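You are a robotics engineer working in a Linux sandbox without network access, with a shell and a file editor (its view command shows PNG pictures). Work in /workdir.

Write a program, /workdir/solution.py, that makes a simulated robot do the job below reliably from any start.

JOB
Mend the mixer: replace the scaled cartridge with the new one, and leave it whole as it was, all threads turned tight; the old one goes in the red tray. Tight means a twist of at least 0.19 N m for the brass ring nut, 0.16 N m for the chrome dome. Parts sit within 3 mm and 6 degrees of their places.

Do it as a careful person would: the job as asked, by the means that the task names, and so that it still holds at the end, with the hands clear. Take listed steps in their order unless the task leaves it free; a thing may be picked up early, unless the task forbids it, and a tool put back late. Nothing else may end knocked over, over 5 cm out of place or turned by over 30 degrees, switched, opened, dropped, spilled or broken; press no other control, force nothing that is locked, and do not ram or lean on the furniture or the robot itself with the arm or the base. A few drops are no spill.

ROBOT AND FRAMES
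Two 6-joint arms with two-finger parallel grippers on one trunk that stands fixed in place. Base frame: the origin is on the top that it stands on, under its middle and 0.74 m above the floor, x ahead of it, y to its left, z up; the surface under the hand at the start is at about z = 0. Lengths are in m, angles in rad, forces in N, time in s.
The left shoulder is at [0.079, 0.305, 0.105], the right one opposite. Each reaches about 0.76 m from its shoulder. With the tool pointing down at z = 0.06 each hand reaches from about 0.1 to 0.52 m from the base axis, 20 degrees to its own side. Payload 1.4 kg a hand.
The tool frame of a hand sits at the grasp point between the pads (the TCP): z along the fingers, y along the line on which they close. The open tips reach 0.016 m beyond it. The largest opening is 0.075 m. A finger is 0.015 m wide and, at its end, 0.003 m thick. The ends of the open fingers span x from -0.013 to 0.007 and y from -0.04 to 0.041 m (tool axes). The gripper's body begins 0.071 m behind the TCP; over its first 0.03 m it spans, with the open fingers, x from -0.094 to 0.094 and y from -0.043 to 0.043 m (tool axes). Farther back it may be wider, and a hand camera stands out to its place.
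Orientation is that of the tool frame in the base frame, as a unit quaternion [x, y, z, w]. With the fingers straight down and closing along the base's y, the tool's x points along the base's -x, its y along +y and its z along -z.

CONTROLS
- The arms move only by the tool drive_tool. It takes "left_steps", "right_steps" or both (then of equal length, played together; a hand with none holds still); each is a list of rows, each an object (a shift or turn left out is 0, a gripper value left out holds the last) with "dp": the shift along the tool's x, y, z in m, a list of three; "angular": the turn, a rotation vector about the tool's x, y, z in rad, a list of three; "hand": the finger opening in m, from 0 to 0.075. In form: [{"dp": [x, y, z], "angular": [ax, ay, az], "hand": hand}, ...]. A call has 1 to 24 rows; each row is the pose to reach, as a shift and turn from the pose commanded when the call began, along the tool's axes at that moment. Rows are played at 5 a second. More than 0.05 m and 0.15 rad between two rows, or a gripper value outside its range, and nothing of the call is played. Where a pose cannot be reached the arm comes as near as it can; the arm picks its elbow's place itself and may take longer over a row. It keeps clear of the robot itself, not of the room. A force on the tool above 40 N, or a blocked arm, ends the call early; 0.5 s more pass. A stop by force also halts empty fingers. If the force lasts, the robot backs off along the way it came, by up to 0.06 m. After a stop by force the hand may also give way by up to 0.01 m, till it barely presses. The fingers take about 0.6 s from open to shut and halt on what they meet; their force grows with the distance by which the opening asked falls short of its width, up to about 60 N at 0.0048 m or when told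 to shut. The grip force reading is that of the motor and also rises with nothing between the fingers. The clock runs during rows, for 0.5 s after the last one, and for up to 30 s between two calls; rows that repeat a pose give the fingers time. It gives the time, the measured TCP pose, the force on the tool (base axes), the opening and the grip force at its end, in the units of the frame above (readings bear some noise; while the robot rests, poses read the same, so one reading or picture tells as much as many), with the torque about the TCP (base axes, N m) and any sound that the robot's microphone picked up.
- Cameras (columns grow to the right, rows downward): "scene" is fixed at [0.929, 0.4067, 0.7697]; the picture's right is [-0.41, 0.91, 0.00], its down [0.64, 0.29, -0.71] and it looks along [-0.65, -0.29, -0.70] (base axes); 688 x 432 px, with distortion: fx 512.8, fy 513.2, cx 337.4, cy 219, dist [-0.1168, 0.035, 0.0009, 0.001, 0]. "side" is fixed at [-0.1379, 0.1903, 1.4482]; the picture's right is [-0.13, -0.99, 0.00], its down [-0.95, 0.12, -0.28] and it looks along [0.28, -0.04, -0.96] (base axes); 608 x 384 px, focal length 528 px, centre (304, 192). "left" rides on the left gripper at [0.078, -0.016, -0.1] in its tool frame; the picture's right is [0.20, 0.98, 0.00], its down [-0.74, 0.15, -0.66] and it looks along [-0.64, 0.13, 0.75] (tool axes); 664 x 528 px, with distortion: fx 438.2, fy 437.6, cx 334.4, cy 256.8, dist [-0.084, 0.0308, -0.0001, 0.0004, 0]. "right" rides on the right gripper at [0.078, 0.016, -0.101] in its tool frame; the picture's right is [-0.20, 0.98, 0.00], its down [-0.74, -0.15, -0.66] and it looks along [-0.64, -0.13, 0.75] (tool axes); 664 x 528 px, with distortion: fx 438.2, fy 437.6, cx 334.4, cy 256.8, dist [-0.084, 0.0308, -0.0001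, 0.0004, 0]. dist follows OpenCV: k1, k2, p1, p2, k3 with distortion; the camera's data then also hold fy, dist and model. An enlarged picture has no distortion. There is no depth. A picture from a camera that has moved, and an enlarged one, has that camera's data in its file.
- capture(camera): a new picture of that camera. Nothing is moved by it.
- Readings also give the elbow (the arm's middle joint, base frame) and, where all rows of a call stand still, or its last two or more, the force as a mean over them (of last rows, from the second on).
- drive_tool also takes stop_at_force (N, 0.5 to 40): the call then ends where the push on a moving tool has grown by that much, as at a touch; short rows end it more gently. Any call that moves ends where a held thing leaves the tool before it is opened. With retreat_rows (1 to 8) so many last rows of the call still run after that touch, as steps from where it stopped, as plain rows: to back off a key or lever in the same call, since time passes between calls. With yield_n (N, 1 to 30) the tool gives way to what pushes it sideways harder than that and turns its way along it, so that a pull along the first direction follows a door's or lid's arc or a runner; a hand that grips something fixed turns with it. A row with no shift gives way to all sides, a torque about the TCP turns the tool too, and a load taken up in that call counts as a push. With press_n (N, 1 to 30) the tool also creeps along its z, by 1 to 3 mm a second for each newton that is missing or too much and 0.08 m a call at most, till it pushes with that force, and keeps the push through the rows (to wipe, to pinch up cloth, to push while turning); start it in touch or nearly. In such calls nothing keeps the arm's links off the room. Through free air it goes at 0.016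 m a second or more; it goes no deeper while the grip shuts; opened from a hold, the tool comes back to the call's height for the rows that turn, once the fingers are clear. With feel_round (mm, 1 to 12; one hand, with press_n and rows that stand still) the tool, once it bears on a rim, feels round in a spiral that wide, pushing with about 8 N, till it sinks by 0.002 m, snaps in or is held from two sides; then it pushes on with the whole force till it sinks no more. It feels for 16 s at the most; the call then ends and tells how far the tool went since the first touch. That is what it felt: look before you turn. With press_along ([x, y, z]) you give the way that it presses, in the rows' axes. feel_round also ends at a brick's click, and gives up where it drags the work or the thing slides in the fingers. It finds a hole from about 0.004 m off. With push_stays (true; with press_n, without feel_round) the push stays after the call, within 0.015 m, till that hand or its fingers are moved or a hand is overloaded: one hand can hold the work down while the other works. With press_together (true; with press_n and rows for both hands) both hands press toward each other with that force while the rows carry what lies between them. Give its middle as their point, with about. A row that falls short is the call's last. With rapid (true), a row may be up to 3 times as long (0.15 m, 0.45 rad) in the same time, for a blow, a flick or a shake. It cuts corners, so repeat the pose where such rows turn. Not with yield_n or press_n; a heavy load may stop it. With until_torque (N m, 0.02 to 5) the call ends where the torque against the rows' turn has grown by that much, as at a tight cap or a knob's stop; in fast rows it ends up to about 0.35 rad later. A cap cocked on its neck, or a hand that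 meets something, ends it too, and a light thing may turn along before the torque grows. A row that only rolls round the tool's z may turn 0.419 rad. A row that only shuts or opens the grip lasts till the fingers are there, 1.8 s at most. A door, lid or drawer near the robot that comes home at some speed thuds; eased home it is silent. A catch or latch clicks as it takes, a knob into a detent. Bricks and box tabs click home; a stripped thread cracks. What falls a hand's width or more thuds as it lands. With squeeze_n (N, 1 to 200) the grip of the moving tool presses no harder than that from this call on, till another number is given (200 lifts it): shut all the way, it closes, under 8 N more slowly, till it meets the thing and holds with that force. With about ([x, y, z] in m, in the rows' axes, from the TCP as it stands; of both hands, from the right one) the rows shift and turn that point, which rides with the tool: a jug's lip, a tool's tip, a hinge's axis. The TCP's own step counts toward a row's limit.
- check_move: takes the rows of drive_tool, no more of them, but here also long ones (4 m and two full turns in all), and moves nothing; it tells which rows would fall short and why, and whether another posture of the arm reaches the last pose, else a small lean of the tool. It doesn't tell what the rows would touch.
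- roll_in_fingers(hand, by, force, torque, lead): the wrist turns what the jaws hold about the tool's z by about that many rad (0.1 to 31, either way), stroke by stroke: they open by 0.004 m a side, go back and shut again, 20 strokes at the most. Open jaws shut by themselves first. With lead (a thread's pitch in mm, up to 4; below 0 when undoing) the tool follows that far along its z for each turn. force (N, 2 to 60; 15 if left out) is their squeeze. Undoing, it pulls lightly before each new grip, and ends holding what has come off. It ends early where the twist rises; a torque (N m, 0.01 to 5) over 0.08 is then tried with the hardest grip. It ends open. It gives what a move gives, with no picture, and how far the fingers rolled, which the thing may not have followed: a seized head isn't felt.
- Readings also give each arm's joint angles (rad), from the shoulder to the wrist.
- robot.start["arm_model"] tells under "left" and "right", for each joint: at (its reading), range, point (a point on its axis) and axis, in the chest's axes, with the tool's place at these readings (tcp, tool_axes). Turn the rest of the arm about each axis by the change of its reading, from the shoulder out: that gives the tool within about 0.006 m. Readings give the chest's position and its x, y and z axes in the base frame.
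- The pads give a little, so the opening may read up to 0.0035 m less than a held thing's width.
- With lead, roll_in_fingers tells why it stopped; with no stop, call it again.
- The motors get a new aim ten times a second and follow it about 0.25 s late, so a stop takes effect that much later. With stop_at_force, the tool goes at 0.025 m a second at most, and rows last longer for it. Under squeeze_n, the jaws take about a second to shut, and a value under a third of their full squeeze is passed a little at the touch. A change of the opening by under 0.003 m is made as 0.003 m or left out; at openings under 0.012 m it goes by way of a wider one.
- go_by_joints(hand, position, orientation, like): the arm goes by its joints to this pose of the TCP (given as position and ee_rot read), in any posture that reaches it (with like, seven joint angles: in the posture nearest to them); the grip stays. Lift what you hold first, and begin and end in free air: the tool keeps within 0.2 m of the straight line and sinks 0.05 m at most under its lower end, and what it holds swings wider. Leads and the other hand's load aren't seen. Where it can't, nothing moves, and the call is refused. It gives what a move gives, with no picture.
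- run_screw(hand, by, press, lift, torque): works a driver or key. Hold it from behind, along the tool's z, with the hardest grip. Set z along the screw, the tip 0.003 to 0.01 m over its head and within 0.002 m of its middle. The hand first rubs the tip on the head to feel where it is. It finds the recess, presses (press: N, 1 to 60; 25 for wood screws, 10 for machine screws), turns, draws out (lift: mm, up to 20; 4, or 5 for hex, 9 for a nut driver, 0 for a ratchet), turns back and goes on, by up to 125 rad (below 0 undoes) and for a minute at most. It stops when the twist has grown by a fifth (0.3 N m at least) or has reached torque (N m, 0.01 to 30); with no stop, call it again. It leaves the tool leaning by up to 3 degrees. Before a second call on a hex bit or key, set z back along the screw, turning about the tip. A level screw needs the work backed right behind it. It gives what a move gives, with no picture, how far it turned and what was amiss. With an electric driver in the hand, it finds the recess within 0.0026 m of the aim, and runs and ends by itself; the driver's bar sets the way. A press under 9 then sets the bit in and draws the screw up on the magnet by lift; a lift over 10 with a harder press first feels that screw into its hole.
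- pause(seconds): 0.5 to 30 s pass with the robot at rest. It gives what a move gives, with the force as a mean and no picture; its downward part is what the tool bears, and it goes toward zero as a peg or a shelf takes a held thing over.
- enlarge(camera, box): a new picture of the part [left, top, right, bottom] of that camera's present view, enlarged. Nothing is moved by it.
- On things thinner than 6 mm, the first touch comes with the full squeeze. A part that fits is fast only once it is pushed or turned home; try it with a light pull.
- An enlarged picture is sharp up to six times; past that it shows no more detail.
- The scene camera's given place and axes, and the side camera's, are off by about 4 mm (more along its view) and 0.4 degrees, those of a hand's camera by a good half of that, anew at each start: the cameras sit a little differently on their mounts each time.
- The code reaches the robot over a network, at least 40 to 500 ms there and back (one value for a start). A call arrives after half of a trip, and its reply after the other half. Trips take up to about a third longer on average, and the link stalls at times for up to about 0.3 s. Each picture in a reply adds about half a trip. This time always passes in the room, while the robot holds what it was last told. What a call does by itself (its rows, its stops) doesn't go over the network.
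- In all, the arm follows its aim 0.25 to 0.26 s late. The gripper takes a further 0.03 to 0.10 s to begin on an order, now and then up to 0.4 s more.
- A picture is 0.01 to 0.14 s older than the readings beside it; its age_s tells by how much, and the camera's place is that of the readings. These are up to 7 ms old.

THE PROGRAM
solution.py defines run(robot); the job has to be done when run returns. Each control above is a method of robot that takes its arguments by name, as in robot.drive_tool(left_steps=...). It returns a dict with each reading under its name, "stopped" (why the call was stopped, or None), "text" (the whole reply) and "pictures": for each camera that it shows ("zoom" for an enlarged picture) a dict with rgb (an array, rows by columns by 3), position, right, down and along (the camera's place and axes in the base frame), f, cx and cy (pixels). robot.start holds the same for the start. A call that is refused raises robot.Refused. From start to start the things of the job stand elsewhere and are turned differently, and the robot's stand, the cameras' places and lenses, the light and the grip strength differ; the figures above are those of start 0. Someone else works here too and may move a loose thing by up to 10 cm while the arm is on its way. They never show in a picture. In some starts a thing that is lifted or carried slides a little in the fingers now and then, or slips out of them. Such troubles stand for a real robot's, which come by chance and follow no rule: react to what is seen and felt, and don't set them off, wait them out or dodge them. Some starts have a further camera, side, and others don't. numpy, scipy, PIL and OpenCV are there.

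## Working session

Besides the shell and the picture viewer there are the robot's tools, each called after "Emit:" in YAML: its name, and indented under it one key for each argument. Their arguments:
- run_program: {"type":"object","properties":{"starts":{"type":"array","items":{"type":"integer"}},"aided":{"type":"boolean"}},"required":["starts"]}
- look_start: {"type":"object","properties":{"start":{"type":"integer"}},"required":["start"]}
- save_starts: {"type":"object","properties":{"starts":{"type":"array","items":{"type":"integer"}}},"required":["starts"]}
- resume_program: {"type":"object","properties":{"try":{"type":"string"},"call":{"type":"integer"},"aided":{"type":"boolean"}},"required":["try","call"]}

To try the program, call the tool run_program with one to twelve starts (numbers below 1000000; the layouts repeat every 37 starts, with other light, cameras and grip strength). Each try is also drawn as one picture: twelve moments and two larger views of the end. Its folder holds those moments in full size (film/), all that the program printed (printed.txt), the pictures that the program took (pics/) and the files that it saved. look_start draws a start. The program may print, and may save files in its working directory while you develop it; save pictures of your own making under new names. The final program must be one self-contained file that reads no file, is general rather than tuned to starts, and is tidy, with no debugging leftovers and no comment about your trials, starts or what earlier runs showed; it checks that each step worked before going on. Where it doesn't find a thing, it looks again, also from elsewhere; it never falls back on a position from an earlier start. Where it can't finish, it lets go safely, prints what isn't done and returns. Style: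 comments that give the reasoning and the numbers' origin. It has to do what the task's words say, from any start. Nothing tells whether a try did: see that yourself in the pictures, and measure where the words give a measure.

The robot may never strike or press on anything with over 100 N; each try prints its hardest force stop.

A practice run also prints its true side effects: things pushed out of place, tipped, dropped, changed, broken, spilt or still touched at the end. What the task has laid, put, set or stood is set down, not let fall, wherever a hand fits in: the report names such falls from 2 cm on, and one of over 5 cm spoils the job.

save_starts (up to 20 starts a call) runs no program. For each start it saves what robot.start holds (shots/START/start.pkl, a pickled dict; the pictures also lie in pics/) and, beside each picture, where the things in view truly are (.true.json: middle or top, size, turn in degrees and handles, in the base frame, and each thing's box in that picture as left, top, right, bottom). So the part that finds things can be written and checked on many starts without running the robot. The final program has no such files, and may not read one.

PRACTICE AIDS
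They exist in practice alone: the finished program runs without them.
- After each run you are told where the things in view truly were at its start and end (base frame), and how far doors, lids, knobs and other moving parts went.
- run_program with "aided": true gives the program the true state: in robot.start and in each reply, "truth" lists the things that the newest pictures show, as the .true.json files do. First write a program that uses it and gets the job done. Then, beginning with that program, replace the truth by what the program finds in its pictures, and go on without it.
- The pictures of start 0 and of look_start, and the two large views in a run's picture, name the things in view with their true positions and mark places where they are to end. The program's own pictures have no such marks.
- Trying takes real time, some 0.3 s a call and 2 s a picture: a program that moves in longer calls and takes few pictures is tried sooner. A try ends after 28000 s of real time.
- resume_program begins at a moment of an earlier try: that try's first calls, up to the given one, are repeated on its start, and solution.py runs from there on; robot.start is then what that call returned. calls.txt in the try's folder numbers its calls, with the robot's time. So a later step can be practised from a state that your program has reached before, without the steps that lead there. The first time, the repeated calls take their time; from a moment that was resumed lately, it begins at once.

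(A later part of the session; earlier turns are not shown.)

```bash
cd /workdir; cat src/p5*.py
```

```text
# ---------------------------------------------------------------------------- the bench

TRUNK = np.zeros(3)
AHEAD = np.array([0.24, 0.0, 0.0])     # from the arm's foot to the middle of its working area
HOVER = 0.05                            # how far above a grip the hand stops to look
HIGH = 0.07                             # only what rests on the mixer has its middle above this
PAD = np.array([0.0, 0.0, 8 * MM])      # the point between the pads that is put on a part's axis
CIRCLE = np.radians(np.arange(0, 360, 15))
QUARTERS = CIRCLE[::6]
# How a part can rest other than upright: on its side, or upside down.  The small angles are
# those by which it tips till its flange and its body, or its cap and its handle, both bear.
TOPPLED = {'cartridge': [turn([0, math.pi / 2, 0])],
           'nut': [turn([0, math.pi / 2 + 0.12, 0]), turn([0, math.pi, 0])],
           'dome': [turn([0, math.pi / 2, 0]), turn([0, math.pi, 0])],
           'lever': [turn([0, math.pi + 0.06, 0]),
                     *[turn([0, 0.13, 0]) @ turn([side * math.pi / 2, 0, 0]) for side in (-1, 1)]]}
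# Heights of a part's bottom, in mm: where it can first catch on the mixer as it comes down,
# and where it comes to rest; for the nut and the dome that is on the start of the thread.
CATCHES = {'cartridge': 118.0, 'nut': 133.5, 'dome': 130.0, 'lever': 149.5}
RESTS = {'cartridge': 76.5, 'nut': 117.5, 'dome': 120.0, 'lever': 136.0}
SURE = 0.4      # a part that is there has 0.45 to 0.75 of its edges borne out, chance gives 0.35
PLAIN, LIKELY = 0.5, 0.35      # `match` scores 0.45 to 0.7 on the part itself, under 0.4 on another


def is_endwise(grip):
    """Whether the fingers shut along the part's axis."""
    return abs(grip.R[2, 1]) > 0.7


def by_handle(grip):
    return grip(PAD)[0] > 28 * MM


class Part(Thing):
    """A part of the mixer: its width where it is gripped, and how low the finger tips may go."""

    def __init__(self, name, kind, width, tips, colour=None):
        super().__init__(name, ROUND_CARTRIDGE if kind == 'cartridge' else assembly(kind))
        self.kind, self.width, self.tips, self.colour = kind, width * MM, tips * MM, colour
        self.round = kind in ('dome', 'nut')
        self.centre = self.shape.corners[:, 2].max() / 2 * UP
        self.heart = self.centre + [0.02 * (kind == 'lever'), 0, 0]     # the middle of its bulk
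        self.reach = 0.09 if kind == 'lever' else 0.055                 # how much a search looks at
        self.keyed = True       # whether its turn about its own axis is known

    @property
    def upright(self):
        return self.pose.tilt < 0.6

    @property
    def middle(self):
        return self.pose(self.centre)

    def width_at(self, grip):
        """What the fingers shut on: a cartridge's body, neck or stem; a lever's cap or handle."""
        if self.kind != 'cartridge':
            return 26 * MM if is_endwise(grip) else 20.6 * MM if by_handle(grip) else self.width
        height = grip(PAD)[2]
        return 35 * MM if height < 36 * MM else 24 * MM if height < 57 * MM else self.width

    def opening(self, grip):
        """How far the fingers open for a grip: wide, but no wider than needed round a lying part."""
        askew = 0.2 if self.kind == 'lever' else abs(grip.R[2, 1])
        return min(OPEN, self.width_at(grip) + (26 * MM if self.upright else 13 * MM + 24 * MM * askew))

    def attitudes(self):
        """Rotations 15 degrees apart: all there are, but the lever only pitched, not rolled askew.

        Its long handle needs finer steps, which are taken for the ways in which it rests.
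        """
        if self.kind == 'lever':
            ways = [turn([0, pitch, 0]) for pitch in np.radians([-30, -15, *range(15, 91, 15), 135, 150, 165, 195, 210, 225])]
            ways += [turn([0, pitch, 0]) @ R for R in TOPPLED['lever'][1:] for pitch in (-0.26, 0.26)]
            return ([turn(yaw * UP) @ R for R in ways for yaw in CIRCLE]
                    + [turn(yaw * UP) @ R for R in (np.eye(3), *TOPPLED['lever']) for yaw in np.radians(range(0, 360, 5))])
        return [turn(yaw * UP) @ turn([0, tilt, 0]) for tilt in CIRCLE[:13]
                for yaw in np.linspace(0, 2 * math.pi, max(1, round(24 * math.sin(tilt))), endpoint=False)]

    def rested(self, R):
        """The pose so turned in which it touches the plane z = 0, its middle over the origin."""
        return Pose([*-(R @ self.centre)[:2], -(self.shape.corners @ R[2]).min()], R)

    def is_like(self, pose, other):
        turned = pose.offset(other)[1] > 0.5 if self.kind == 'lever' else pose.R[:, 2] @ other.R[:, 2] < 0.92
        return not turned and gap(pose(self.heart), other(self.heart)) < 12 * MM

    def trust(self, views, pose, score):
        """A score of its edges, lowered if the part has a colour of its own and that does not show."""
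        inside = pose(0.75 * self.shape.probes + 0.25 * self.centre)

        def share(colour):
            hits = [view.sample(view.colours[colour], view.project(inside))[view.sees(inside)] for view in views]
            return sum(map(np.sum, hits)) / (sum(map(len, hits)) + 1)
        if self.colour:
            return score + np.interp(share(self.colour), [0.1, 0.35], [-0.2, 0.1])
        return score - 0.3 * (self.kind == 'cartridge' and share('blue') > 0.2)


def flank(view, place, side):
    """How far, in mm, the outline of the new cartridge standing there reaches to that side."""
    _, green, blue = view.tones.transpose(2, 0, 1)
    radii = np.arange(15.5, 22, 0.25)
    points = place + (radii[:, None, None] * heading(side) + np.arange(8, 33)[:, None] * UP) * MM
    # Clipped, so that the board, its wooden rim and the table all look alike behind the blue.
    blueness = np.maximum(view.sample(blue - green, view.project(points)), 0.03)
    drops = -np.gradient(blueness.mean(1))[None]
    return best_peaks(radii, drops, (drops > 0.4 * drops.max()) * radii)[0][0]


class Bench:
    """Finds the things on the table, and keeps track of them."""

    def __init__(self, arm):
        self.arm = arm
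        self.foot = arm.kin.points[0] * [1, 1, 0]
        self.mixer, self.tray = Thing('mixer', assembly('mixer')), Thing('red tray', TRAY)
        self.lever = Part('lever', 'lever', 44.5, 4.5)
        self.dome = Part('chrome dome', 'dome', 46, 3.5)
        self.nut = Part('ring nut', 'nut', 35.8, 8.5, 'brass')
        self.old = Part('scaled cartridge', 'cartridge', 9, 58.5)
        self.new = Part('new cartridge', 'cartridge', 9, 58.5, 'blue')
        self.mounted = [self.old, self.nut, self.dome, self.lever]
        self.held, self.grip = None, None       # the grip is the tool's pose in the part's frame
        self.lost = None                        # a part whose pose is only a guess
        self.board, self.first_sight = None, None

    def things(self, *but):
        """All that is known to stand about."""
        every = self.mixer, self.tray, self.lever, self.dome, self.nut, self.old, self.new
        return [thing for thing in every if thing.pose and thing is not self.held
                and all(thing.name != other.name for other in but)]

    def load(self, tool):
        """The held part, as a list of none or one thing, when the tool has this pose."""
        return [Thing('load', self.held.shape, tool @ self.grip.inv())] if self.held else []

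    def lowest(self, tool):
        hand = Thing('hand', hand_shape(round(self.arm.width / MM), True), tool)
        return min(thing.heights[0] for thing in [hand, *self.load(tool)])

    def ceiling(self):
        """The height above which the hand is clear; a generous one while the mixer's top is unknown."""
        if self.mixer.pose is None or self.lost:
            return 0.22 if self.mixer.pose is None else 0.205
        # A lever held askew may swing its handle lower on the way than at either end.
        askew = self.held is self.lever and self.grip.R[2, 2] > -0.7
        return max(thing.heights[1] for thing in self.things()) + (40 if askew else 15) * MM

    def level(self, points):
        """Height of the surface under each point."""
        def within(thing, size):
            return (np.abs(thing.pose.inv()(points)[:, :2]) < np.array(size) / 2).all(1)
        return np.select([within(self.mixer, PLATE_SIZE), within(self.tray, TRAY_SIZE), self.board.covers(points)],
                         [PLATE_TOP, TRAY_FLOOR, BOARD_TOP], 0.0)

    def seat(self, part):
        return self.mixer.pose.raised(SEATS[part.kind] * MM)

    # ------------------------------------------------------------------------ looking about

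    def aloft(self, tool):
        """A pose above this one, not too near the arm's foot, from which the hand can swing."""
        arm = self.arm
        tool = tool.shifted(max(0.0, 0.18 - gap(tool.p, self.foot)) * heading(arm.bearing(tool.p)))
        # A hand that leans far over cannot rise as it is: it comes round to an easier slant.
        for share in (0, 0.25, 0.5, 1):
            pose = tool.toward(pointing_down(tool.p, arm.bearing(tool.p), 0.4), share)
            for _ in range(3):
                pose = arm.leaned(pose.raised(max(0.0, self.ceiling() - self.lowest(pose))))
            if arm.room(pose) > arm.SPARE - 0.01:
                break
        return pose

    def rise(self):
        arm = self.arm
        if gap(arm.pose.p, self.foot) < 0.18 and self.lowest(arm.pose) < HOVER / 2:
            arm.move(arm.pose.raised(HOVER))
        if self.lowest(arm.pose) < self.ceiling() - 5 * MM:
            arm.move(self.aloft(arm.pose))

    def outlooks(self, middle, reach, points, seed):
        """Postures aloft from which to look toward a place, and which of the points each shows.

        The hand stays within 0.3 m of its foot, for tall things may stand behind the board.
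        """
        arm, floor = self.arm, self.ceiling() + 10 * MM
        spread = math.atan2(reach, gap(middle, self.foot))

        def allowed(tool):
            return (0.14 < gap(tool.p, self.foot) < 0.3 and gap(tool.p, TRUNK) > 0.16
                    and floor < self.lowest(tool) < floor + 0.03 + reach / 2)
        choice = np.concatenate([postures(arm, arm.bearing(middle) + a * spread, 900, seed) for a in (-1, 0, 1)])
        choice, shown = foresee(arm, choice, points, allowed)
        # Few postures show a place near the foot, so more are tried round the best ones.
        best = np.repeat(choice[np.argsort(-shown.sum(1))[:16]], 100, 0)
        more = foresee(arm, np.random.default_rng(seed).normal(best, 0.2), points, allowed)
        return np.r_[choice, more[0]], np.r_[shown, more[1]]

    def look_over(self, middle, reach, count, seed=0):
        """Pictures that between them cover a patch of the table.  The hand must be aloft."""
        cells = middle * [1, 1, 0] + level_shifts(reach, reach / 7)
        cells = cells[[gap(c, middle) < reach and gap(c, self.foot) > 0.07 and c[0] > self.foot[0] for c in cells]]
        chosen = covering(*self.outlooks(middle, reach, cells, seed), count)
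        return [self.look_from(q) for q in tour(self.arm.q, chosen)]

    def look_round(self, point, radius, seed=0):
        """Enlarged pictures of a place, from three sides as unlike as may be.  The hand must be aloft."""
        marks = point + 0.6 * radius * np.array([heading(yaw) for yaw in CIRCLE[::3]])
        choice, shown = self.outlooks(point, 0.1, marks, seed)
        eyes = np.array([(self.arm.pose_at(q) @ self.arm.mount).p for q in choice]).reshape(-1, 3)
        if point[2] < HIGH:
            stack = Thing('stack', self.stack(), self.mixer.pose)
            shown &= ~np.array([stack.hides(eye, marks) for eye in eyes], bool).reshape(shown.shape)
        good = shown.sum(1) >= max([1, *np.sort(shown.sum(1))[-20:][:1]])
        chosen = spread_out(choice[good], unit(eyes[good] - point), 3)
        return [self.look_from(q, point, radius) for q in tour(self.arm.q, chosen)]

    def look_from(self, q, at=None, radius=0.0):
        """A picture from a posture, or from as near to it as the controller lets the arm come."""
        try:
            self.arm.swing(q)
        except Mishap:
            if self.arm.stopped != 'out of reach':
                raise
        return self.arm.look(at, radius)

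    def is_on_top(self, point):
        return gap(point, self.mixer.pose.p) < 0.06 and point[2] > HIGH

    def survey(self):
        """Calibrate the camera and the arm, and find the board, the mixer and the tray."""
        arm, views = self.arm, []
        arm.move(arm.pose.raised(15 * MM))
        arm.move(arm.pose.raised(0.25 - arm.pose.p[2]))
        for seed in range(3):
            views += self.look_over(self.foot + AHEAD, 0.3 + 0.05 * seed, 4, seed)
            fit_mount(arm, views)
            if self.find_board(views) > 0.45:
                break
        else:
            raise GiveUp('the green board is not to be seen')
        calibrate(arm, views, [self.board], (150, 150, 80, 40, 20, 8))
        # So rough a first fit may take the tray's side for the board's end; the map now tells.
        self.find_board(views)
        calibrate(arm, views, [self.board], (40, 20, 8))
        plate = self.find_plate(views)
        marks = plate(np.r_[box((-0.08, 0.08), (-0.06, 0.06), (PLATE_TOP,)), [0.163 * UP]])
        choice, shown = foresee(arm, postures(arm, arm.bearing(plate.p), 7000, 0), marks, lambda tool: (
            0.215 < tool.p[2] < 0.3 and 0.14 < gap(tool.p, self.foot) < gap(plate.p, self.foot) + 0.03), 12)
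        # The postures should differ in every joint; the roll counts less, for it varies most.
        choice = choice[shown.sum(1) >= 4]
        views += [self.look_from(q) for q in tour(arm.q, spread_out(choice, choice * [1, 1, 1, 2, 1, 0.4], 12))]
        calibrate(arm, views, [self.board], (100, 50, 20))
        self.find_board(views)
        calibrate(arm, views, [self.board], (30, 16, 8))
        self.find_mixer(views)
        plate = Landmark(PLATE_SIZE, PLATE_TOP, False, standing(self.mixer.pose.p * [1, 1, 0], self.mixer.pose.yaw))
        # What stands on the plate hides some of its edges, and the plate some of the board's.
        bulk = Shape(*SOLIDS['mixer'][1:], box((-78, 78), (-58, 58), (10, 16)))
        others = [Thing('bulk', bulk, plate.pose), *self.mounted]
        if calibrate(arm, views, [self.board, plate], (14, 8, 4, 3, 2.5), others) < 0.5:
            raise GiveUp('the arm cannot be calibrated: the pictures do not agree')
        self.move_mixer(plate.pose)
        self.find_tray(views)
        # Edges that were there from the first count against a find; green that has gone, for it.
        plan = self.chart(views)
        self.first_sight = 1.5 * plan.busy(0.06) - 0.25 * plan.share('green')
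        self.new.pose, self.lost = next(self.sightings(self.new, views), None), None

    def find_board(self, views):
        """The board is the rectangle that covers all the green; returns how much of it is green."""
        plan = Plan(views, self.foot + AHEAD, 0.6, BOARD_TOP)
        pose, score = plan.rectangle(1.2 * plan.share('green') - 0.2, BOARD_SIZE)
        self.board = Landmark(BOARD_SIZE, BOARD_TOP, True, pose)
        return score

    def find_plate(self, views):
        """The mixer's base plate shows as a gap in the board's green."""
        plan = Plan(views, self.board.pose.p, 0.35, BOARD_TOP)
        bare = np.clip(1 - 3 * plan.share('green') - 3 * plan.share('red'), -1, 1)
        pose, score = plan.rectangle(bare * self.board.covers(plan.cells, -5 * MM), PLATE_SIZE)
        if score < 0.3:
            raise GiveUp('the mixer is not to be seen on the board')
        return pose

    def stack(self):
        """The mixer with all that is on it, as one shape."""
        return assembly('mixer', *[part.kind for part in self.mounted])

    def find_mixer(self, views):
        """The plate gives the mixer's place, and the spout which way it faces."""
        plate = self.find_plate(views)
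        poses = [plate.turned(yaw * UP) for yaw in np.radians([-3, 0, 3, 177, 180, 183])]
        pose = scan(views[-6:], self.stack(), poses, level_shifts(18 * MM, 3 * MM), 3 * MM)[0][1]
        self.move_mixer(refine(views[-6:], self.stack(), pose, level_freedom(5 * MM, 1 * MM, 0.05))[0])

    def move_mixer(self, pose):
        """Take the mixer to stand upright, with its rim where this pose has it."""
        rim = SEATS['dome'] * MM * UP
        self.mixer.pose = standing(pose(rim) - rim, pose.yaw)
        for part in self.mounted:
            part.pose = self.seat(part)

    def find_tray(self, views):
        for seed in range(3):
            plan = Plan(views, self.board.pose.p, 0.5, TRAY_RIM)
            self.tray.pose, score = plan.rectangle(2 * plan.share('red') - 1, TRAY_SIZE)
            if score > 0.75:
                return
            seen = score > 0.2
            views = self.look_over(self.tray.pose.p if seen else self.board.pose.p, 0.12 if seen else 0.4, 4, seed)
        raise GiveUp('the red tray is not to be seen')

    def room_for(self, part, pose):
        """How far a part in this pose would be from all other things."""
        return min(Thing(part.name, part.shape, pose).distance(thing) for thing in self.things(part))

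    # ------------------------------------------------------------------------ searching

    def chart(self, views):
        """A plan of the table, at the height of a lying part's middle."""
        return Plan(views, self.board.pose.p, 0.46, 12 * MM, self.level)

    def places(self, part, views, near):
        """Where something has come since the survey, or the part's colour shows; likeliest first."""
        plan = self.chart(views)
        plan.seen &= [self.shown(view, plan.cells, part) for view in views]
        evidence = plan.busy(0) - 0.25 * plan.share('green') - self.first_sight - 0.1
        if part.colour:
            evidence += 0.6 * plan.share(part.colour) - 0.1
        blobs = [(math.sqrt(weight) / (0.1 + gap(point, near)), point)
                 for weight, point in plan.blobs(np.where(plan.seen.any(0), evidence, -0.1))
                 if weight > 0.3 and 0.08 < gap(point, self.foot) < 0.5 and gap(point, TRUNK) > 0.08]
        return [point + part.centre / 4 for _, point in sorted(blobs, key=lambda blob: -blob[0])]

    def is_threaded(self, part, pose):
        """Whether a part in this pose sits in or round the mixer's top."""
        axis = self.mixer.pose((RESTS[part.kind] + CATCHES[part.kind]) / 2 * MM * UP) + part.centre
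        return np.all(np.abs(pose(part.centre) - axis) < [0.01, 0.01, 0.025])

    def is_borne(self, part, pose):
        """Whether a part in this pose would touch something, without being in it."""
        if self.is_threaded(part, pose):
            return pose.tilt < 0.9
        points = pose(part.shape.probes)
        return abs(min(np.min(points[:, 2] - self.level(points)), self.room_for(part, pose))) < 10 * MM

    def recognise(self, part, views, place):
        """The pose about that place in which the part best fits the pictures, and its score."""
        others, guesses = self.things(part), []
        poses = [Pose(place - R @ part.heart, R) for R in part.attitudes()]
        if place[2] < HIGH:
            floor = self.level(place[None])[0]
            poses = [pose.raised(floor - pose(part.shape.corners)[:, 2].min()) for pose in poses]
        for _, pose in sweep(views, part.shape, poses, place, part.reach / 2, 0.012 if place[2] < HIGH else 0.024):
            if len(guesses) < 8 and not any(part.is_like(pose, guess) for guess in guesses) and self.is_borne(part, pose):
                guesses.append(pose)
        if part is self.lever:
            guesses = [sweep(views, part.shape, [
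                pose.turned(yaw * UP + pitch * unit(np.cross(UP, pose.R[:, 0])), pose(part.heart))
                for yaw in (0, -0.09, 0.09) for pitch in (0, -0.09, 0.09)], pose(part.heart), 8 * MM, 4 * MM, 2 * MM)[0][1]
                for pose in guesses]
        if self.is_on_top(place):
            # The sweep takes the whole outline to show, which it does not in or on the mixer.
            poses = [self.mixer.pose.raised(z * MM) for z in np.arange(RESTS[part.kind], CATCHES[part.kind] + 2, 2)]
            guesses += [scan(views, part.shape, poses, level_shifts(4 * MM, 2 * MM), 2 * MM, others)[0][1]]
        fits = [match(views, part.shape, pose, others) for pose in guesses]
        return max([(part.trust(views, pose, score), pose) for pose, score in fits] + [(0.0, None)],
                   key=lambda fit: fit[0])

    def sightings(self, part, views=None):
        """Poses at which a part may be: where it was, then what searches near and far bring up."""
        if part.pose and part is not self.lost:
            yield part.pose
        self.lost, near = part, part.middle if part.pose else self.board.pose.p
        for seed, (middle, reach) in enumerate([(near, 0.18), (self.board.pose.p, 0.4)] * 2):
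            self.rise()
            self.arm.fingers(OPEN)
            if seed or not views:
                views = self.look_over(middle, reach, round(2 + 12 * reach), seed)
            places, fits = self.places(part, views, near)[:2 + seed], []
            if self.is_on_top(near):
                rest = self.mixer.pose.raised((RESTS[part.kind] + CATCHES[part.kind]) / 2 * MM)
                places[1:1] = [rest(part.heart), self.mixer.pose([0.065, 0, 0.095])]
            for place in places:
                if close := self.look_round(place, part.reach, seed):
                    fits.append(self.recognise(part, close, place))
                    if fits[-1][0] > PLAIN:
                        break
            score, pose = max(fits + [(0.0, None)], key=lambda fit: fit[0])
            if score > LIKELY:
                part.keyed = part is not self.new
                yield self.settled(part, pose)

    def settled(self, part, pose):
        """A measured pose, put right where it is near one in which the part rests on the surface."""
        for R in (np.eye(3), *TOPPLED[part.kind]):
            up = R[2]
            if part is not self.lever:
                up = turn(math.atan2(pose.R[2, 1], pose.R[2, 0]) * UP) @ [math.hypot(*up[:2]), 0, up[2]]
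            level = pose.turned(np.cross(pose.R @ up, UP), pose(part.heart))
            points = level(part.shape.probes)
            height = np.min(points[:, 2] - self.level(points))
            if (pose.R @ up)[2] > math.cos(0.12) and abs(height) < 10 * MM:
                return level.raised(-height)
        return pose

    # ------------------------------------------------------------------------ looking closely

    def rests(self, part, pose):
        """Whether a part in this pose lies on the surface in one of the ways in which it can rest."""
        lowest = pose(part.shape.corners)[:, 2].min() - self.level(pose(part.centre)[None])[0]
        ups = [R[2] for R in (np.eye(3), *TOPPLED[part.kind])]
        if part.kind == 'lever':
            return abs(lowest) < 6 * MM and any(up @ pose.R[2] > math.cos(0.1) for up in ups)
        return abs(lowest) < 6 * MM and any(abs(math.acos(up[2]) - pose.tilt) < 0.1 for up in ups)

    def measure(self, part, view):
        """Update a loose part's pose from a close picture; False if it is not there."""
        others, pose = self.things(part), part.pose
        freedom = level_freedom(3 * MM, 0.7 * MM, 0.06)
        if self.rests(part, pose):
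            pose = pose.raised(self.level(part.middle[None])[0] - part.heights[0])
        else:
            freedom[3:5, 3:5] = 0.05 * np.eye(2)
        turns = [-0.12, -0.06, 0, 0.06, 0.12]
        if abs(pose.R[2, 2]) > 0.9 and part is not self.lever:
            turns, freedom[5] = [0], 0.0
        poses = [pose.turned(yaw * UP, part.middle) for yaw in turns]
        # A lying part is seen at a low angle, where an error in height would put it far off.
        sight = view.camera.p - part.middle
        heights = [0] if part.upright else [0, -2, 2, 4]
        shifts = np.concatenate([level_shifts(9 * MM, 1.5 * MM) + z * MM * sight / sight[2] for z in heights])
        pose = scan([view], part.shape, poses, shifts, 1.5 * MM, others)[0][1]
        pose, share = refine([view], part.shape, pose, freedom, others)
        if part.trust([view], pose, share) > SURE:
            part.pose = pose
        return part.pose is pose

    def measure_mixer(self, view):
        """Update the mixer's pose, as seen from near where the hand is to work; False if it is gone."""
        others = self.load(view.tool) + self.things(self.mixer, *self.mounted)
        pose = standing(self.mixer.pose.p * [1, 1, 0], self.mixer.pose.yaw)
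        pose = scan([view], self.stack(), [pose], level_shifts(6 * MM, 1.5 * MM), 1.5 * MM, others)[0][1]
        pose, share = refine([view], self.stack(), pose, level_freedom(3 * MM, 1 * MM, 0.01), others)
        if share > 0.3:
            self.move_mixer(pose)
        return share > 0.3

    def measure_held(self, view):
        """Update the grip.  Between flat pads a part can only slide in their plane, or spin."""
        shape, guess = self.held.shape, view.tool @ self.grip.inv()
        (x, y, z), pad, still = view.tool.R.T, view.tool(PAD), np.zeros(3)
        freedom = np.array([2 * MM * np.r_[x, still], 0.4 * MM * np.r_[y, still], 1.5 * MM * np.r_[z, still],
                            0.015 * np.r_[np.cross(y, guess.p - pad), y],
                            0.03 * (self.held is self.lever) * np.r_[still, guess.R[:, 2]]])
        pose, share = refine([view], shape, guess, freedom)
        poses = [guess.turned(pitch * y, pad) for pitch in np.arange(-0.48, 0.5, 0.06)]
        shifts = level_shifts(12 * MM, 1.5 * MM) @ np.array([x, z, y])
        slid, slid_share = refine([view], shape, scan([view], shape, poses, shifts, 1.5 * MM)[0][1], 2 * freedom)
        self.grip = (slid if slid_share > share + 0.06 else pose).inv() @ view.tool
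        return max(share, slid_share) > 0.3

    def measure_stem(self, part, view):
        """Find an upright cartridge's turn, up to a quarter, from its square stem."""
        poses = [standing(part.pose.p, part.pose.yaw + yaw) for yaw in np.radians(np.arange(-44, 46, 2))]
        shifts = level_shifts(2 * MM, 0.5 * MM)
        stem = scan([view], Shape(STEM), poses, shifts, 0.5 * MM, self.things(part))[0][1]
        part.pose = standing(part.pose.p, stem.yaw)

    def shown(self, view, points, *but):
        """Which points the picture shows, past the hand, its load and the things about."""
        shown = view.sees(points, 3, 4 * MM)
        for thing in self.load(view.tool) + self.things(*but):
            shown &= ~thing.hides(view.camera.p, points, 5 * MM)
        return shown

    def is_clear(self, view, spot):
        """Whether the picture shows nothing but the board round a spot, as far as it shows it."""
        cells = spot + level_shifts(25 * MM, 5 * MM)
        cells = cells[self.shown(view, cells)]
        return view.sample(view.colours['green'], view.project(cells)).sum() >= 0.9 * len(cells)

    def tray_stayed(self, view):
        """Whether the picture shows red where the tray should be, and none just round it."""
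        local = level_shifts(0.12, 4 * MM) + BOARD_TOP * UP
        cells, eye = self.tray.pose(local), self.tray.pose.inv()(view.camera.p)
        inner, edge, outer = (TRAY_HULL.hides(eye, local, grown * MM) for grown in (-6, 6, 25))
        shown, red = self.shown(view, cells, self.tray), view.sample(view.colours['red'], view.project(cells)) > 0
        return all(right[shown & zone].sum() > 0.92 * (shown & zone).sum()
                   for right, zone in ((red, inner), (~red, outer & ~edge)))
```

```bash
cd /workdir; sed -n 1,400p src/p6*.py
```

```text
# ---------------------------------------------------------------------------- the job

LEAD = 1.5 * MM         # pitch of both threads
STROKE = 1.6            # a stroke turns the hand this far to each side of the arm's bearing
WAIST = {'cartridge': 16.0, 'nut': 5.0, 'dome': 4.0, 'lever': 11.0}   # mm up a toppled part's axis
TURNS = {'nut': 3.0, 'dome': 1.5}
TIGHT = {'nut': 0.19, 'dome': 0.16}


def hold(point, yaw, lean):
    """The tool pose that has the pads on a point."""
    tool = pointing_down(point, yaw, lean)
    return tool.shifted(-tool.R @ PAD)


def tips_below(lean):
    """How far the finger tips reach below the pads' middle."""
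    return (TIP - PAD[2]) * math.cos(lean) + 6.5 * MM * abs(math.sin(lean))


def upright_hold(part, yaw, lean, higher=0.0):
    """The hold on an upright part that takes the finger tips as low as they may go."""
    return part.pose @ hold((part.tips + higher + tips_below(lean)) * UP, yaw - part.pose.yaw, lean)


def slant(grip):
    """How far a hand on the lever has come round from its top, over the back of its cap."""
    return wrap(math.atan2(grip.R[0, 2], -grip.R[2, 2]) - math.pi / 2) + math.pi / 2


def needs_dragging(grip):
    """Whether a lever so held can be righted by its handle's tip, but not by the wrist alone."""
    return not (is_endwise(grip) or by_handle(grip)) and (1.0 if grip.R[1, 1] > 0 else 0.7) < slant(grip) < 2.75


def best_of(options, merit):
    """The best option, by a merit of up to 1; the longer the search, the less will do."""
    best = 0.0, None
    for tried, option in enumerate(options):
        best = max(best, (merit(option), option), key=lambda entry: entry[0])
        if best[0] >= max(0.95 - tried / 200, 0.01):
            break
    return best[1]


class Job(Bench):
    """Takes the mixer apart and puts it together again."""

    def __init__(self, arm):
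        super().__init__(arm)
        self.done = []
        self.failed = []        # holds that came to nothing

    # ------------------------------------------------------------------------ getting about

    def travel(self, tool):
        """Up, across and down again to a pose in free air."""
        self.rise()
        q = self.arm.joints_for(self.aloft(tool))
        if q is None:
            raise Mishap('a place is out of reach')
        self.arm.swing(q)
        self.arm.move(tool)

    def leeway(self, tool, opening, obstacles):
        """How well a pose suits the arm: 1 with room to spare all round, 0 or less if not at all."""
        q = self.arm.joints_for(tool)
        if q is None or self.arm.kin.room(q).min() < self.arm.SPARE - 0.01:
            return -1.0
        hand = Thing('hand', hand_shape(round(opening / MM), True), tool)
        points = tool(hand.shape.probes)
        # The finger tips may come close to the surface; the rest of the hand should not.
        heights = points[:, 2] - self.level(points) + 10 * MM * (hand.shape.probes[:, 2] > -45 * MM)
        clearance = min(heights.min(), self.arm.clearance(q, tool, hand.shape) - 6 * MM,
                        *[hand.distance(thing) for thing in obstacles])
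        # Nothing is known of what stands behind the board, so the hand rather keeps out of there.
        across = self.board.pose.R[:, 1] * np.sign((self.board.pose.p - self.foot) @ self.board.pose.R[:, 1])
        beyond = ((points - self.board.pose.p) @ across).max() - BOARD_SIZE[1] / 2
        return min(1.0, clearance / (12 * MM), np.delete(self.arm.kin.room(q), self.arm.PITCH).min() / 0.25,
                   np.interp(beyond, [0.02, 0.1], [1, 0.1]))

    def way_up(self, tool):
        """Poses along the way from a hold up to where the hand can swing."""
        hover = self.arm.leaned(tool.raised(HOVER))
        aloft = self.aloft(hover)
        return [tool, tool.toward(hover, 0.5), *[self.arm.leaned(hover.toward(aloft, k / 3)) for k in range(4)]]

    def access(self, tool, part, opening=None):
        """The least leeway on the way down to a hold on a part."""
        obstacles = self.things(part, *[self.mixer, *self.mounted] * (part in self.mounted))
        opening = opening or part.opening(self.grip if part is self.held else part.pose.inv() @ tool)
        leeway = self.leeway(tool, opening, obstacles)
        if leeway <= 0:
            return leeway
        return min(leeway, *[self.leeway(pose, opening, obstacles) for pose in self.way_up(tool)[1:]])

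    def is_allowed(self, tool):
        """Near the foot or the trunk, the controller has the last word on whether the hand may go down."""
        far = min(gap(tool.p, self.foot), gap(tool.p, TRUNK)) > 0.22
        return far or self.arm.allows(*self.way_up(tool)[::-1])

    # ------------------------------------------------------------------------ choosing grips

    def holds(self, part):
        """The ways to grip a part where it is, the better ones first."""
        bearing = self.arm.bearing(part.pose.p)
        sides = {'lever': [0, math.pi], 'cartridge': QUARTERS}.get(part.kind, CIRCLE)
        yaws = sorted(part.pose.yaw + np.array(sides), key=lambda yaw: abs(wrap(yaw - bearing)))
        if part.upright:
            return [upright_hold(part, yaw, lean, higher) for higher in (0, 4 * MM)
                    for lean in (0.35, 0.5, 0.2, 0, -0.2) for yaw in yaws]
        axis = part.pose.R[:, 2]
        waist = part.pose(WAIST[part.kind] * MM * UP)
        if part is self.lever:
            return self.cap_holds(part, waist)
        if axis[2] < -0.8:
            return [hold(waist, yaw, lean) for lean in (0.85, 0.35, 0, -0.3) for yaw in yaws]
        # In a tight spot the hand may come askew and tilted; the pads then square the part up.
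        return [hold(waist, math.atan2(-axis[1], -axis[0]) + end + askew, lean).turned(tilt * axis, waist)
                for askew in (0, 0.25, -0.25, 0.42, -0.42) for tilt in (0, 0.28, -0.28)
                for lean in (0, 0.38, -0.3) for end in (0, math.pi)]

    def cap_holds(self, lever, waist):
        """Holds on a toppled lever: across its cap or, if it lies on its side, on the cap's faces."""
        across = lever.pose.R[:, 1]
        if abs(across[2]) > 0.7:
            across, waist = lever.pose.R[:, 2], lever.pose(lever.centre * 0.83) + 8 * MM * UP
        tools = []
        for lean in (0.35, 0, 0.6, -0.25, -0.5, 0.85):
            for y in (across, -across):
                yaw = math.atan2(-y[0], y[1])
                tool = hold(waist, yaw, lean).turned(math.asin(y[2]) * heading(yaw), waist)
                hand = Thing('hand', hand_shape(round(lever.width_at(lever.pose.inv() @ tool) / MM) + 8, True), tool)
                tools += [tool] * bool(hand.distance(lever) > 1 * MM)
        return tools

    def handle_holds(self, lever):
        """Holds across the lever's handle, for when its cap lies in a corner."""
        point = lever.pose([38 * MM, 0, 22 * MM])
        point[2] = max(point[2], self.level(point[None])[0] + 11 * MM)
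        return [hold(point, lever.pose.yaw + end, lean) for lean in (0.35, 0, -0.25) for end in (0, math.pi)
                if abs(lever.pose.R[2, 1]) < 0.4]

    def home(self, part, grip):
        """Where a part so gripped would sit in the mixer; a round one is turned to suit the arm."""
        seat = self.seat(part)
        if part.round:
            yaw = (seat @ grip @ pointing_down((0, 0, 0), 0).inv()).yaw
            seat = seat.turned((self.arm.bearing(seat.p) - yaw) * UP)
        return seat

    def entry(self, part, grip):
        """The tool pose that holds a part upright, just above all that is on the mixer."""
        seat = self.home(part, grip)
        top = max(thing.heights[1] for thing in [self.mixer, *self.mounted] if thing is not part)
        return seat.raised(top + 6 * MM - seat.p[2]) @ grip

    def suits_mixer(self, part, grip):
        """Whether a part can be fitted, or taken off, with this grip."""
        home = self.home(part, grip) @ grip
        hand = Thing('hand', hand_shape(round(part.width / MM)), home)
        return (grip.R[2, 2] < -0.8 and part.width_at(grip) == part.width
                and min(self.arm.room(self.entry(part, grip)), self.arm.room(home)) > self.arm.SPARE
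                and all(hand.distance(thing) > 0 for thing in [self.mixer, *self.mounted] if thing is not part))

    def useful_holds(self, part):
        """The holds that get a part into the mixer, or turn it a quarter of the way to upright."""
        axis = part.pose.R[:, 2]
        if part.upright:
            return (tool for tool in self.holds(part) if self.suits_mixer(part, part.pose.inv() @ tool))
        if part is self.lever:
            return (tool for tool in self.holds(part) if slant(part.pose.inv() @ tool) < 2.75)
        if axis[2] < -0.8:
            return (tool for tool in self.holds(part) if tool.R[2, 2] > -0.7)
        # Slanting by 45 degrees from its top end, a grip suits both ways of resting.
        point, lean = (53 * MM, 0.8) if part.kind == 'cartridge' else (14 * MM, 0.87)
        return iter([hold(part.pose(point * UP), math.atan2(-axis[1], -axis[0]), lean)])

    def best_hold(self, part):
        def merit(tool):
            access = self.access(tool, part)
            if any(np.all(np.less(tool.offset(other), (10 * MM, 0.1))) for other in self.failed):
                access /= 100
            return access if access > 0 and self.is_allowed(tool) else 0.0
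        choices = [self.useful_holds(part), self.holds(part)]
        if part is self.lever and part not in self.mounted:
            choices.append(self.handle_holds(part))
        # A hold that is of less use is taken only if it is far easier to get at.
        best, least = None, 0.0
        for tools in choices:
            if least < 0.5 and (tool := best_of(tools, merit)) and merit(tool) > least:
                best, least = tool, 2 * merit(tool) + (part in self.mounted)
        return best

    def attitude(self):
        """How the held part is best set down: as near upright as the hand can follow it.

        From 0.16 rad off it settles by itself; the squat lever does so from 0.9 rad.
        """
        grip, hand = self.grip, hand_shape(round(self.arm.width / MM), True)
        bulk = hand.corners[hand.corners[:, 2] < -45 * MM]
        axis = grip.R[:, 0] if is_endwise(grip) else grip.R[:, 1]
        tilts = (0.3, 0.6, 0.75) if self.held is self.lever else (math.pi / 2, math.pi / 2 + 0.1)
        for tilt in (0, 0.08, 0.16, *tilts, math.pi):
            pose = min((self.held.rested(turn(way * tilt * axis)) for way in (1, -1)),
                       key=lambda pose: (pose @ grip).R[2, 2])
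            if (pose @ grip)(bulk)[:, 2].min() > 7 * MM:
                break
        return pose

    def turns_at(self, spot):
        """Poses for the held part at a spot, those first that are easiest on the wrist."""
        attitude = self.attitude()
        poses = [standing(spot, yaw) @ attitude for yaw in CIRCLE]
        return sorted(poses, key=lambda pose: -self.arm.room(pose @ self.grip))

    def spots(self, avoid):
        """Free places on the board; first those with most room, near the mixer and at an easy reach."""
        reach = np.array(BOARD_SIZE) / 2 - 40 * MM
        cells = self.board.pose(grid(np.linspace(-1, 1, 19) * reach[0], np.linspace(-1, 1, 7) * reach[1], [BOARD_TOP]))
        taken = np.concatenate([thing.pose(thing.shape.probes) for thing in self.things()] + [np.reshape(avoid, (-1, 3))])
        room = np.linalg.norm((cells[:, None] - taken)[..., :2], axis=2).min(1)
        cost = [0.5 * gap(cell, self.mixer.pose.p) + abs(gap(cell, self.foot) - 0.27) for cell in cells]
        order = np.argsort(cost - 3 * np.minimum(room, 0.08))
        return cells[order][room[order] > 45 * MM]

    def parking(self, avoid):
        """A free pose on the board for the held part, from which it can be taken on with ease."""
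        part = self.held

        def merit(pose):
            there = copy.copy(part)
            there.pose = pose
            room = self.room_for(part, pose) / (45 * MM)
            if room < 0.4 or (now := self.access(pose @ self.grip, part)) <= 0:
                return 0.0
            later = [self.access(tool, there) for tool in islice(self.useful_holds(there), 1 if there.upright else 4)]
            return min(room, now, max([0.05, *later]))
        pose = best_of((pose for spot in self.spots(avoid) for pose in self.turns_at(spot)[:14]), merit)
        if pose is None:
            raise GiveUp(f'there is no free place for the {part.name}')
        return pose

    # ------------------------------------------------------------------------ picking and placing

    def close_on(self, part, width, squeeze=200):
        """Shut the fingers; the pads give a little, so the opening may read a little low."""
        if not -4 * MM < self.arm.fingers(0, squeeze) - width < 4 * MM:
            raise Mishap(f'the fingers missed the {part.name}')
        self.held_width = self.arm.width

    def take(self, part, grip):
        """Note a part as held.  The pads have centred it, and turned its axis into their plane."""
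        pose, pad = grip.inv(), grip.inv()(grip(PAD) * UP)
        if not is_endwise(grip):
            axis = pose.R[:, 2]
            pose = pose.turned(math.asin(axis[1]) * unit(np.cross([0, 1, 0], axis)), pad).shifted([0, -pad[1], 0])
        self.held, self.grip, self.lost = part, pose.inv(), None
        if part in self.mounted:
            self.mounted.remove(part)

    def mount(self, part):
        """Note a part as being on the mixer."""
        self.mounted.append(part)
        part.pose, self.lost = self.seat(part), None

    def holding(self):
        return self.held is not None and self.arm.width > self.held_width - 5 * MM

    def let_go(self):
        part, arm = self.held, self.arm
        part.pose = arm.pose @ self.grip.inv()
        arm.ease()
        self.held = None
        arm.fingers(part.opening(self.grip))

    def still_holding(self):
        if not self.holding():
            raise Mishap(f'the {self.held.name} slipped out of the fingers')

    def look_at_held(self):
        self.still_holding()
        view = self.arm.look()
        if not self.measure_held(view):
            raise Mishap(f'the {self.held.name} is not in the fingers as it should be')
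        return view

    def pick(self, part, tool):
        """Grip a loose part and lift it; False if it is not where it was taken to be."""
        arm, grip = self.arm, part.pose.inv() @ tool
        self.failed.append(tool)
        self.rise()
        arm.fingers(part.opening(grip))
        self.travel(tool.raised(HOVER))
        if not self.measure(part, arm.look()):
            return False
        tool = part.pose @ grip
        arm.move(tool.raised(25 * MM))
        if arm.press(arm.leaned(tool), 5 * MM, 5 * MM) > 4.5 * MM:
            arm.ease()      # a finger has come down on something
            return False
        arm.settle(tool, 1 * MM)
        try:
            self.close_on(part, part.width_at(grip))
        except Mishap:
            arm.fingers(part.opening(grip))
            return False
        grip = part.pose.inv() @ arm.pose
        if part.round and self.is_on_top(part.pose.p) and not self.comes_free():
            self.mount(part)
            raise Mishap(f'the {part.name} is caught on its thread')
        self.take(part, grip)
        self.failed.clear()
        arm.move(arm.pose.raised(HOVER), step=0.015)
        return True

    def set_down(self, pose, free=8 * MM):
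        """Lower the held part from its hover till it bears on the surface, and let go."""
        arm, part = self.arm, self.held
        arm.move((pose @ self.grip).raised(free), step=0.015)
        arm.press((pose @ self.grip).raised(-2 * MM), 3 * MM)
        self.still_holding()
        self.let_go()
        part.pose = standing(pose(part.centre) * [1, 1, 0] + (pose(part.shape.corners)[:, 2].min()) * UP,
                             pose.yaw) if pose.tilt < 0.8 else pose
        if is_endwise(self.grip):
            arm.move(arm.pose @ Pose([0, 0, -0.035]), step=0.01)    # one finger is under it
        arm.move(arm.pose.raised(HOVER), step=0.015)

    def park(self):
        """Set the held part down on a free place on the board."""
        part, taken = self.held, []
        self.rise()
        self.still_holding()
        if part is self.lever and needs_dragging(self.grip) and self.drag_upright():
            return
        for _ in range(8):
            pose = self.parking(taken)
            spot = pose(part.centre) * [1, 1, 0] + BOARD_TOP * UP
            if self.is_allowed(pose @ self.grip):
                self.travel((pose @ self.grip).raised(HOVER))
                self.still_holding()
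                view = self.arm.look()
                known = self.measure_held(view)
                clear = known and self.is_clear(view, spot)
                if clear or not known or len(taken) > 2:
                    # Unless all is as expected, the surface is felt for all the way down.
                    return self.set_down(pose, 8 * MM if clear else HOVER)
            taken.append(spot)
        raise GiveUp('the board is too crowded')

    def drag(self, end):
        """The lever's pose and the tool's, as it is righted on its way to this pose on the board.

        The hand leans till the handle hangs 0.45 rad past the vertical, and stands it on its tip.
        As the hand then sinks and backs away, the tip trails and turns the cap between the pads.
        """
        way, pad = np.sign(self.grip.R[1, 1]), self.grip(PAD)
        lean = np.clip(slant(self.grip) - 1.2, 0.35, 1.35)

        def path(share):
            pose = end @ self.lever.rested(turn([0, (1 - share) * (slant(self.grip) - lean), 0]))
            pose = pose.shifted((end(pad + [0.085 * (1 - share) ** 2, 0, 0]) - pose(pad)) * [1, 1, 0])
            return pose, hold(pose(pad), end.yaw + (way < 0) * math.pi, way * (lean + share * (0.35 - lean)))
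        return path

    def drag_upright(self):
        """Right the held lever on a free stretch of the board; False if there is none."""
        arm, lever = self.arm, self.lever

        def merit(end):
            if not self.board.covers(end([[0.14, 0, 0]]), -10 * MM)[0] or arm.room(self.drag(end)(0)[1]) < 0.1:
                return 0.0
            stages = [self.drag(end)(share) for share in np.linspace(0, 1, 5)]
            room = min(self.room_for(lever, pose) for pose, _ in stages) / (45 * MM)
            return room > 0.4 and min(room, self.access(stages[0][1], lever), self.access(stages[-1][1], lever),
                                      *[self.leeway(tool, lever.width, self.things()) for _, tool in stages])
        end = best_of((standing(spot, yaw) for spot in self.spots([]) for yaw in CIRCLE), merit)
        if end is None:
            return False
        self.travel(self.drag(end)(0)[1].raised(HOVER))
        self.look_at_held()
        path = self.drag(end)
        arm.move(path(0)[1].raised(8 * MM), step=0.015)
        arm.push(path(0)[1], rest=1)
        self.close_on(lever, lever.width, 15)
        arm.arrived(arm.follow(lambda share: path(share)[1], (0.006, 0.05)))
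        self.grip = end.inv() @ path(1)[1]
        self.set_down(end, 0.0)
        return True

    def inspect(self, part, yaws, side=None):
        """An enlarged picture of an upright cartridge, with the hand turned to one of these yaws.

        If a side is given, the camera looks past it, along the tangent.  None if there is no room.
        """
        arm = self.arm
        for yaw in sorted(yaws, key=lambda yaw: abs(wrap(yaw - arm.bearing(part.pose.p)))):
```

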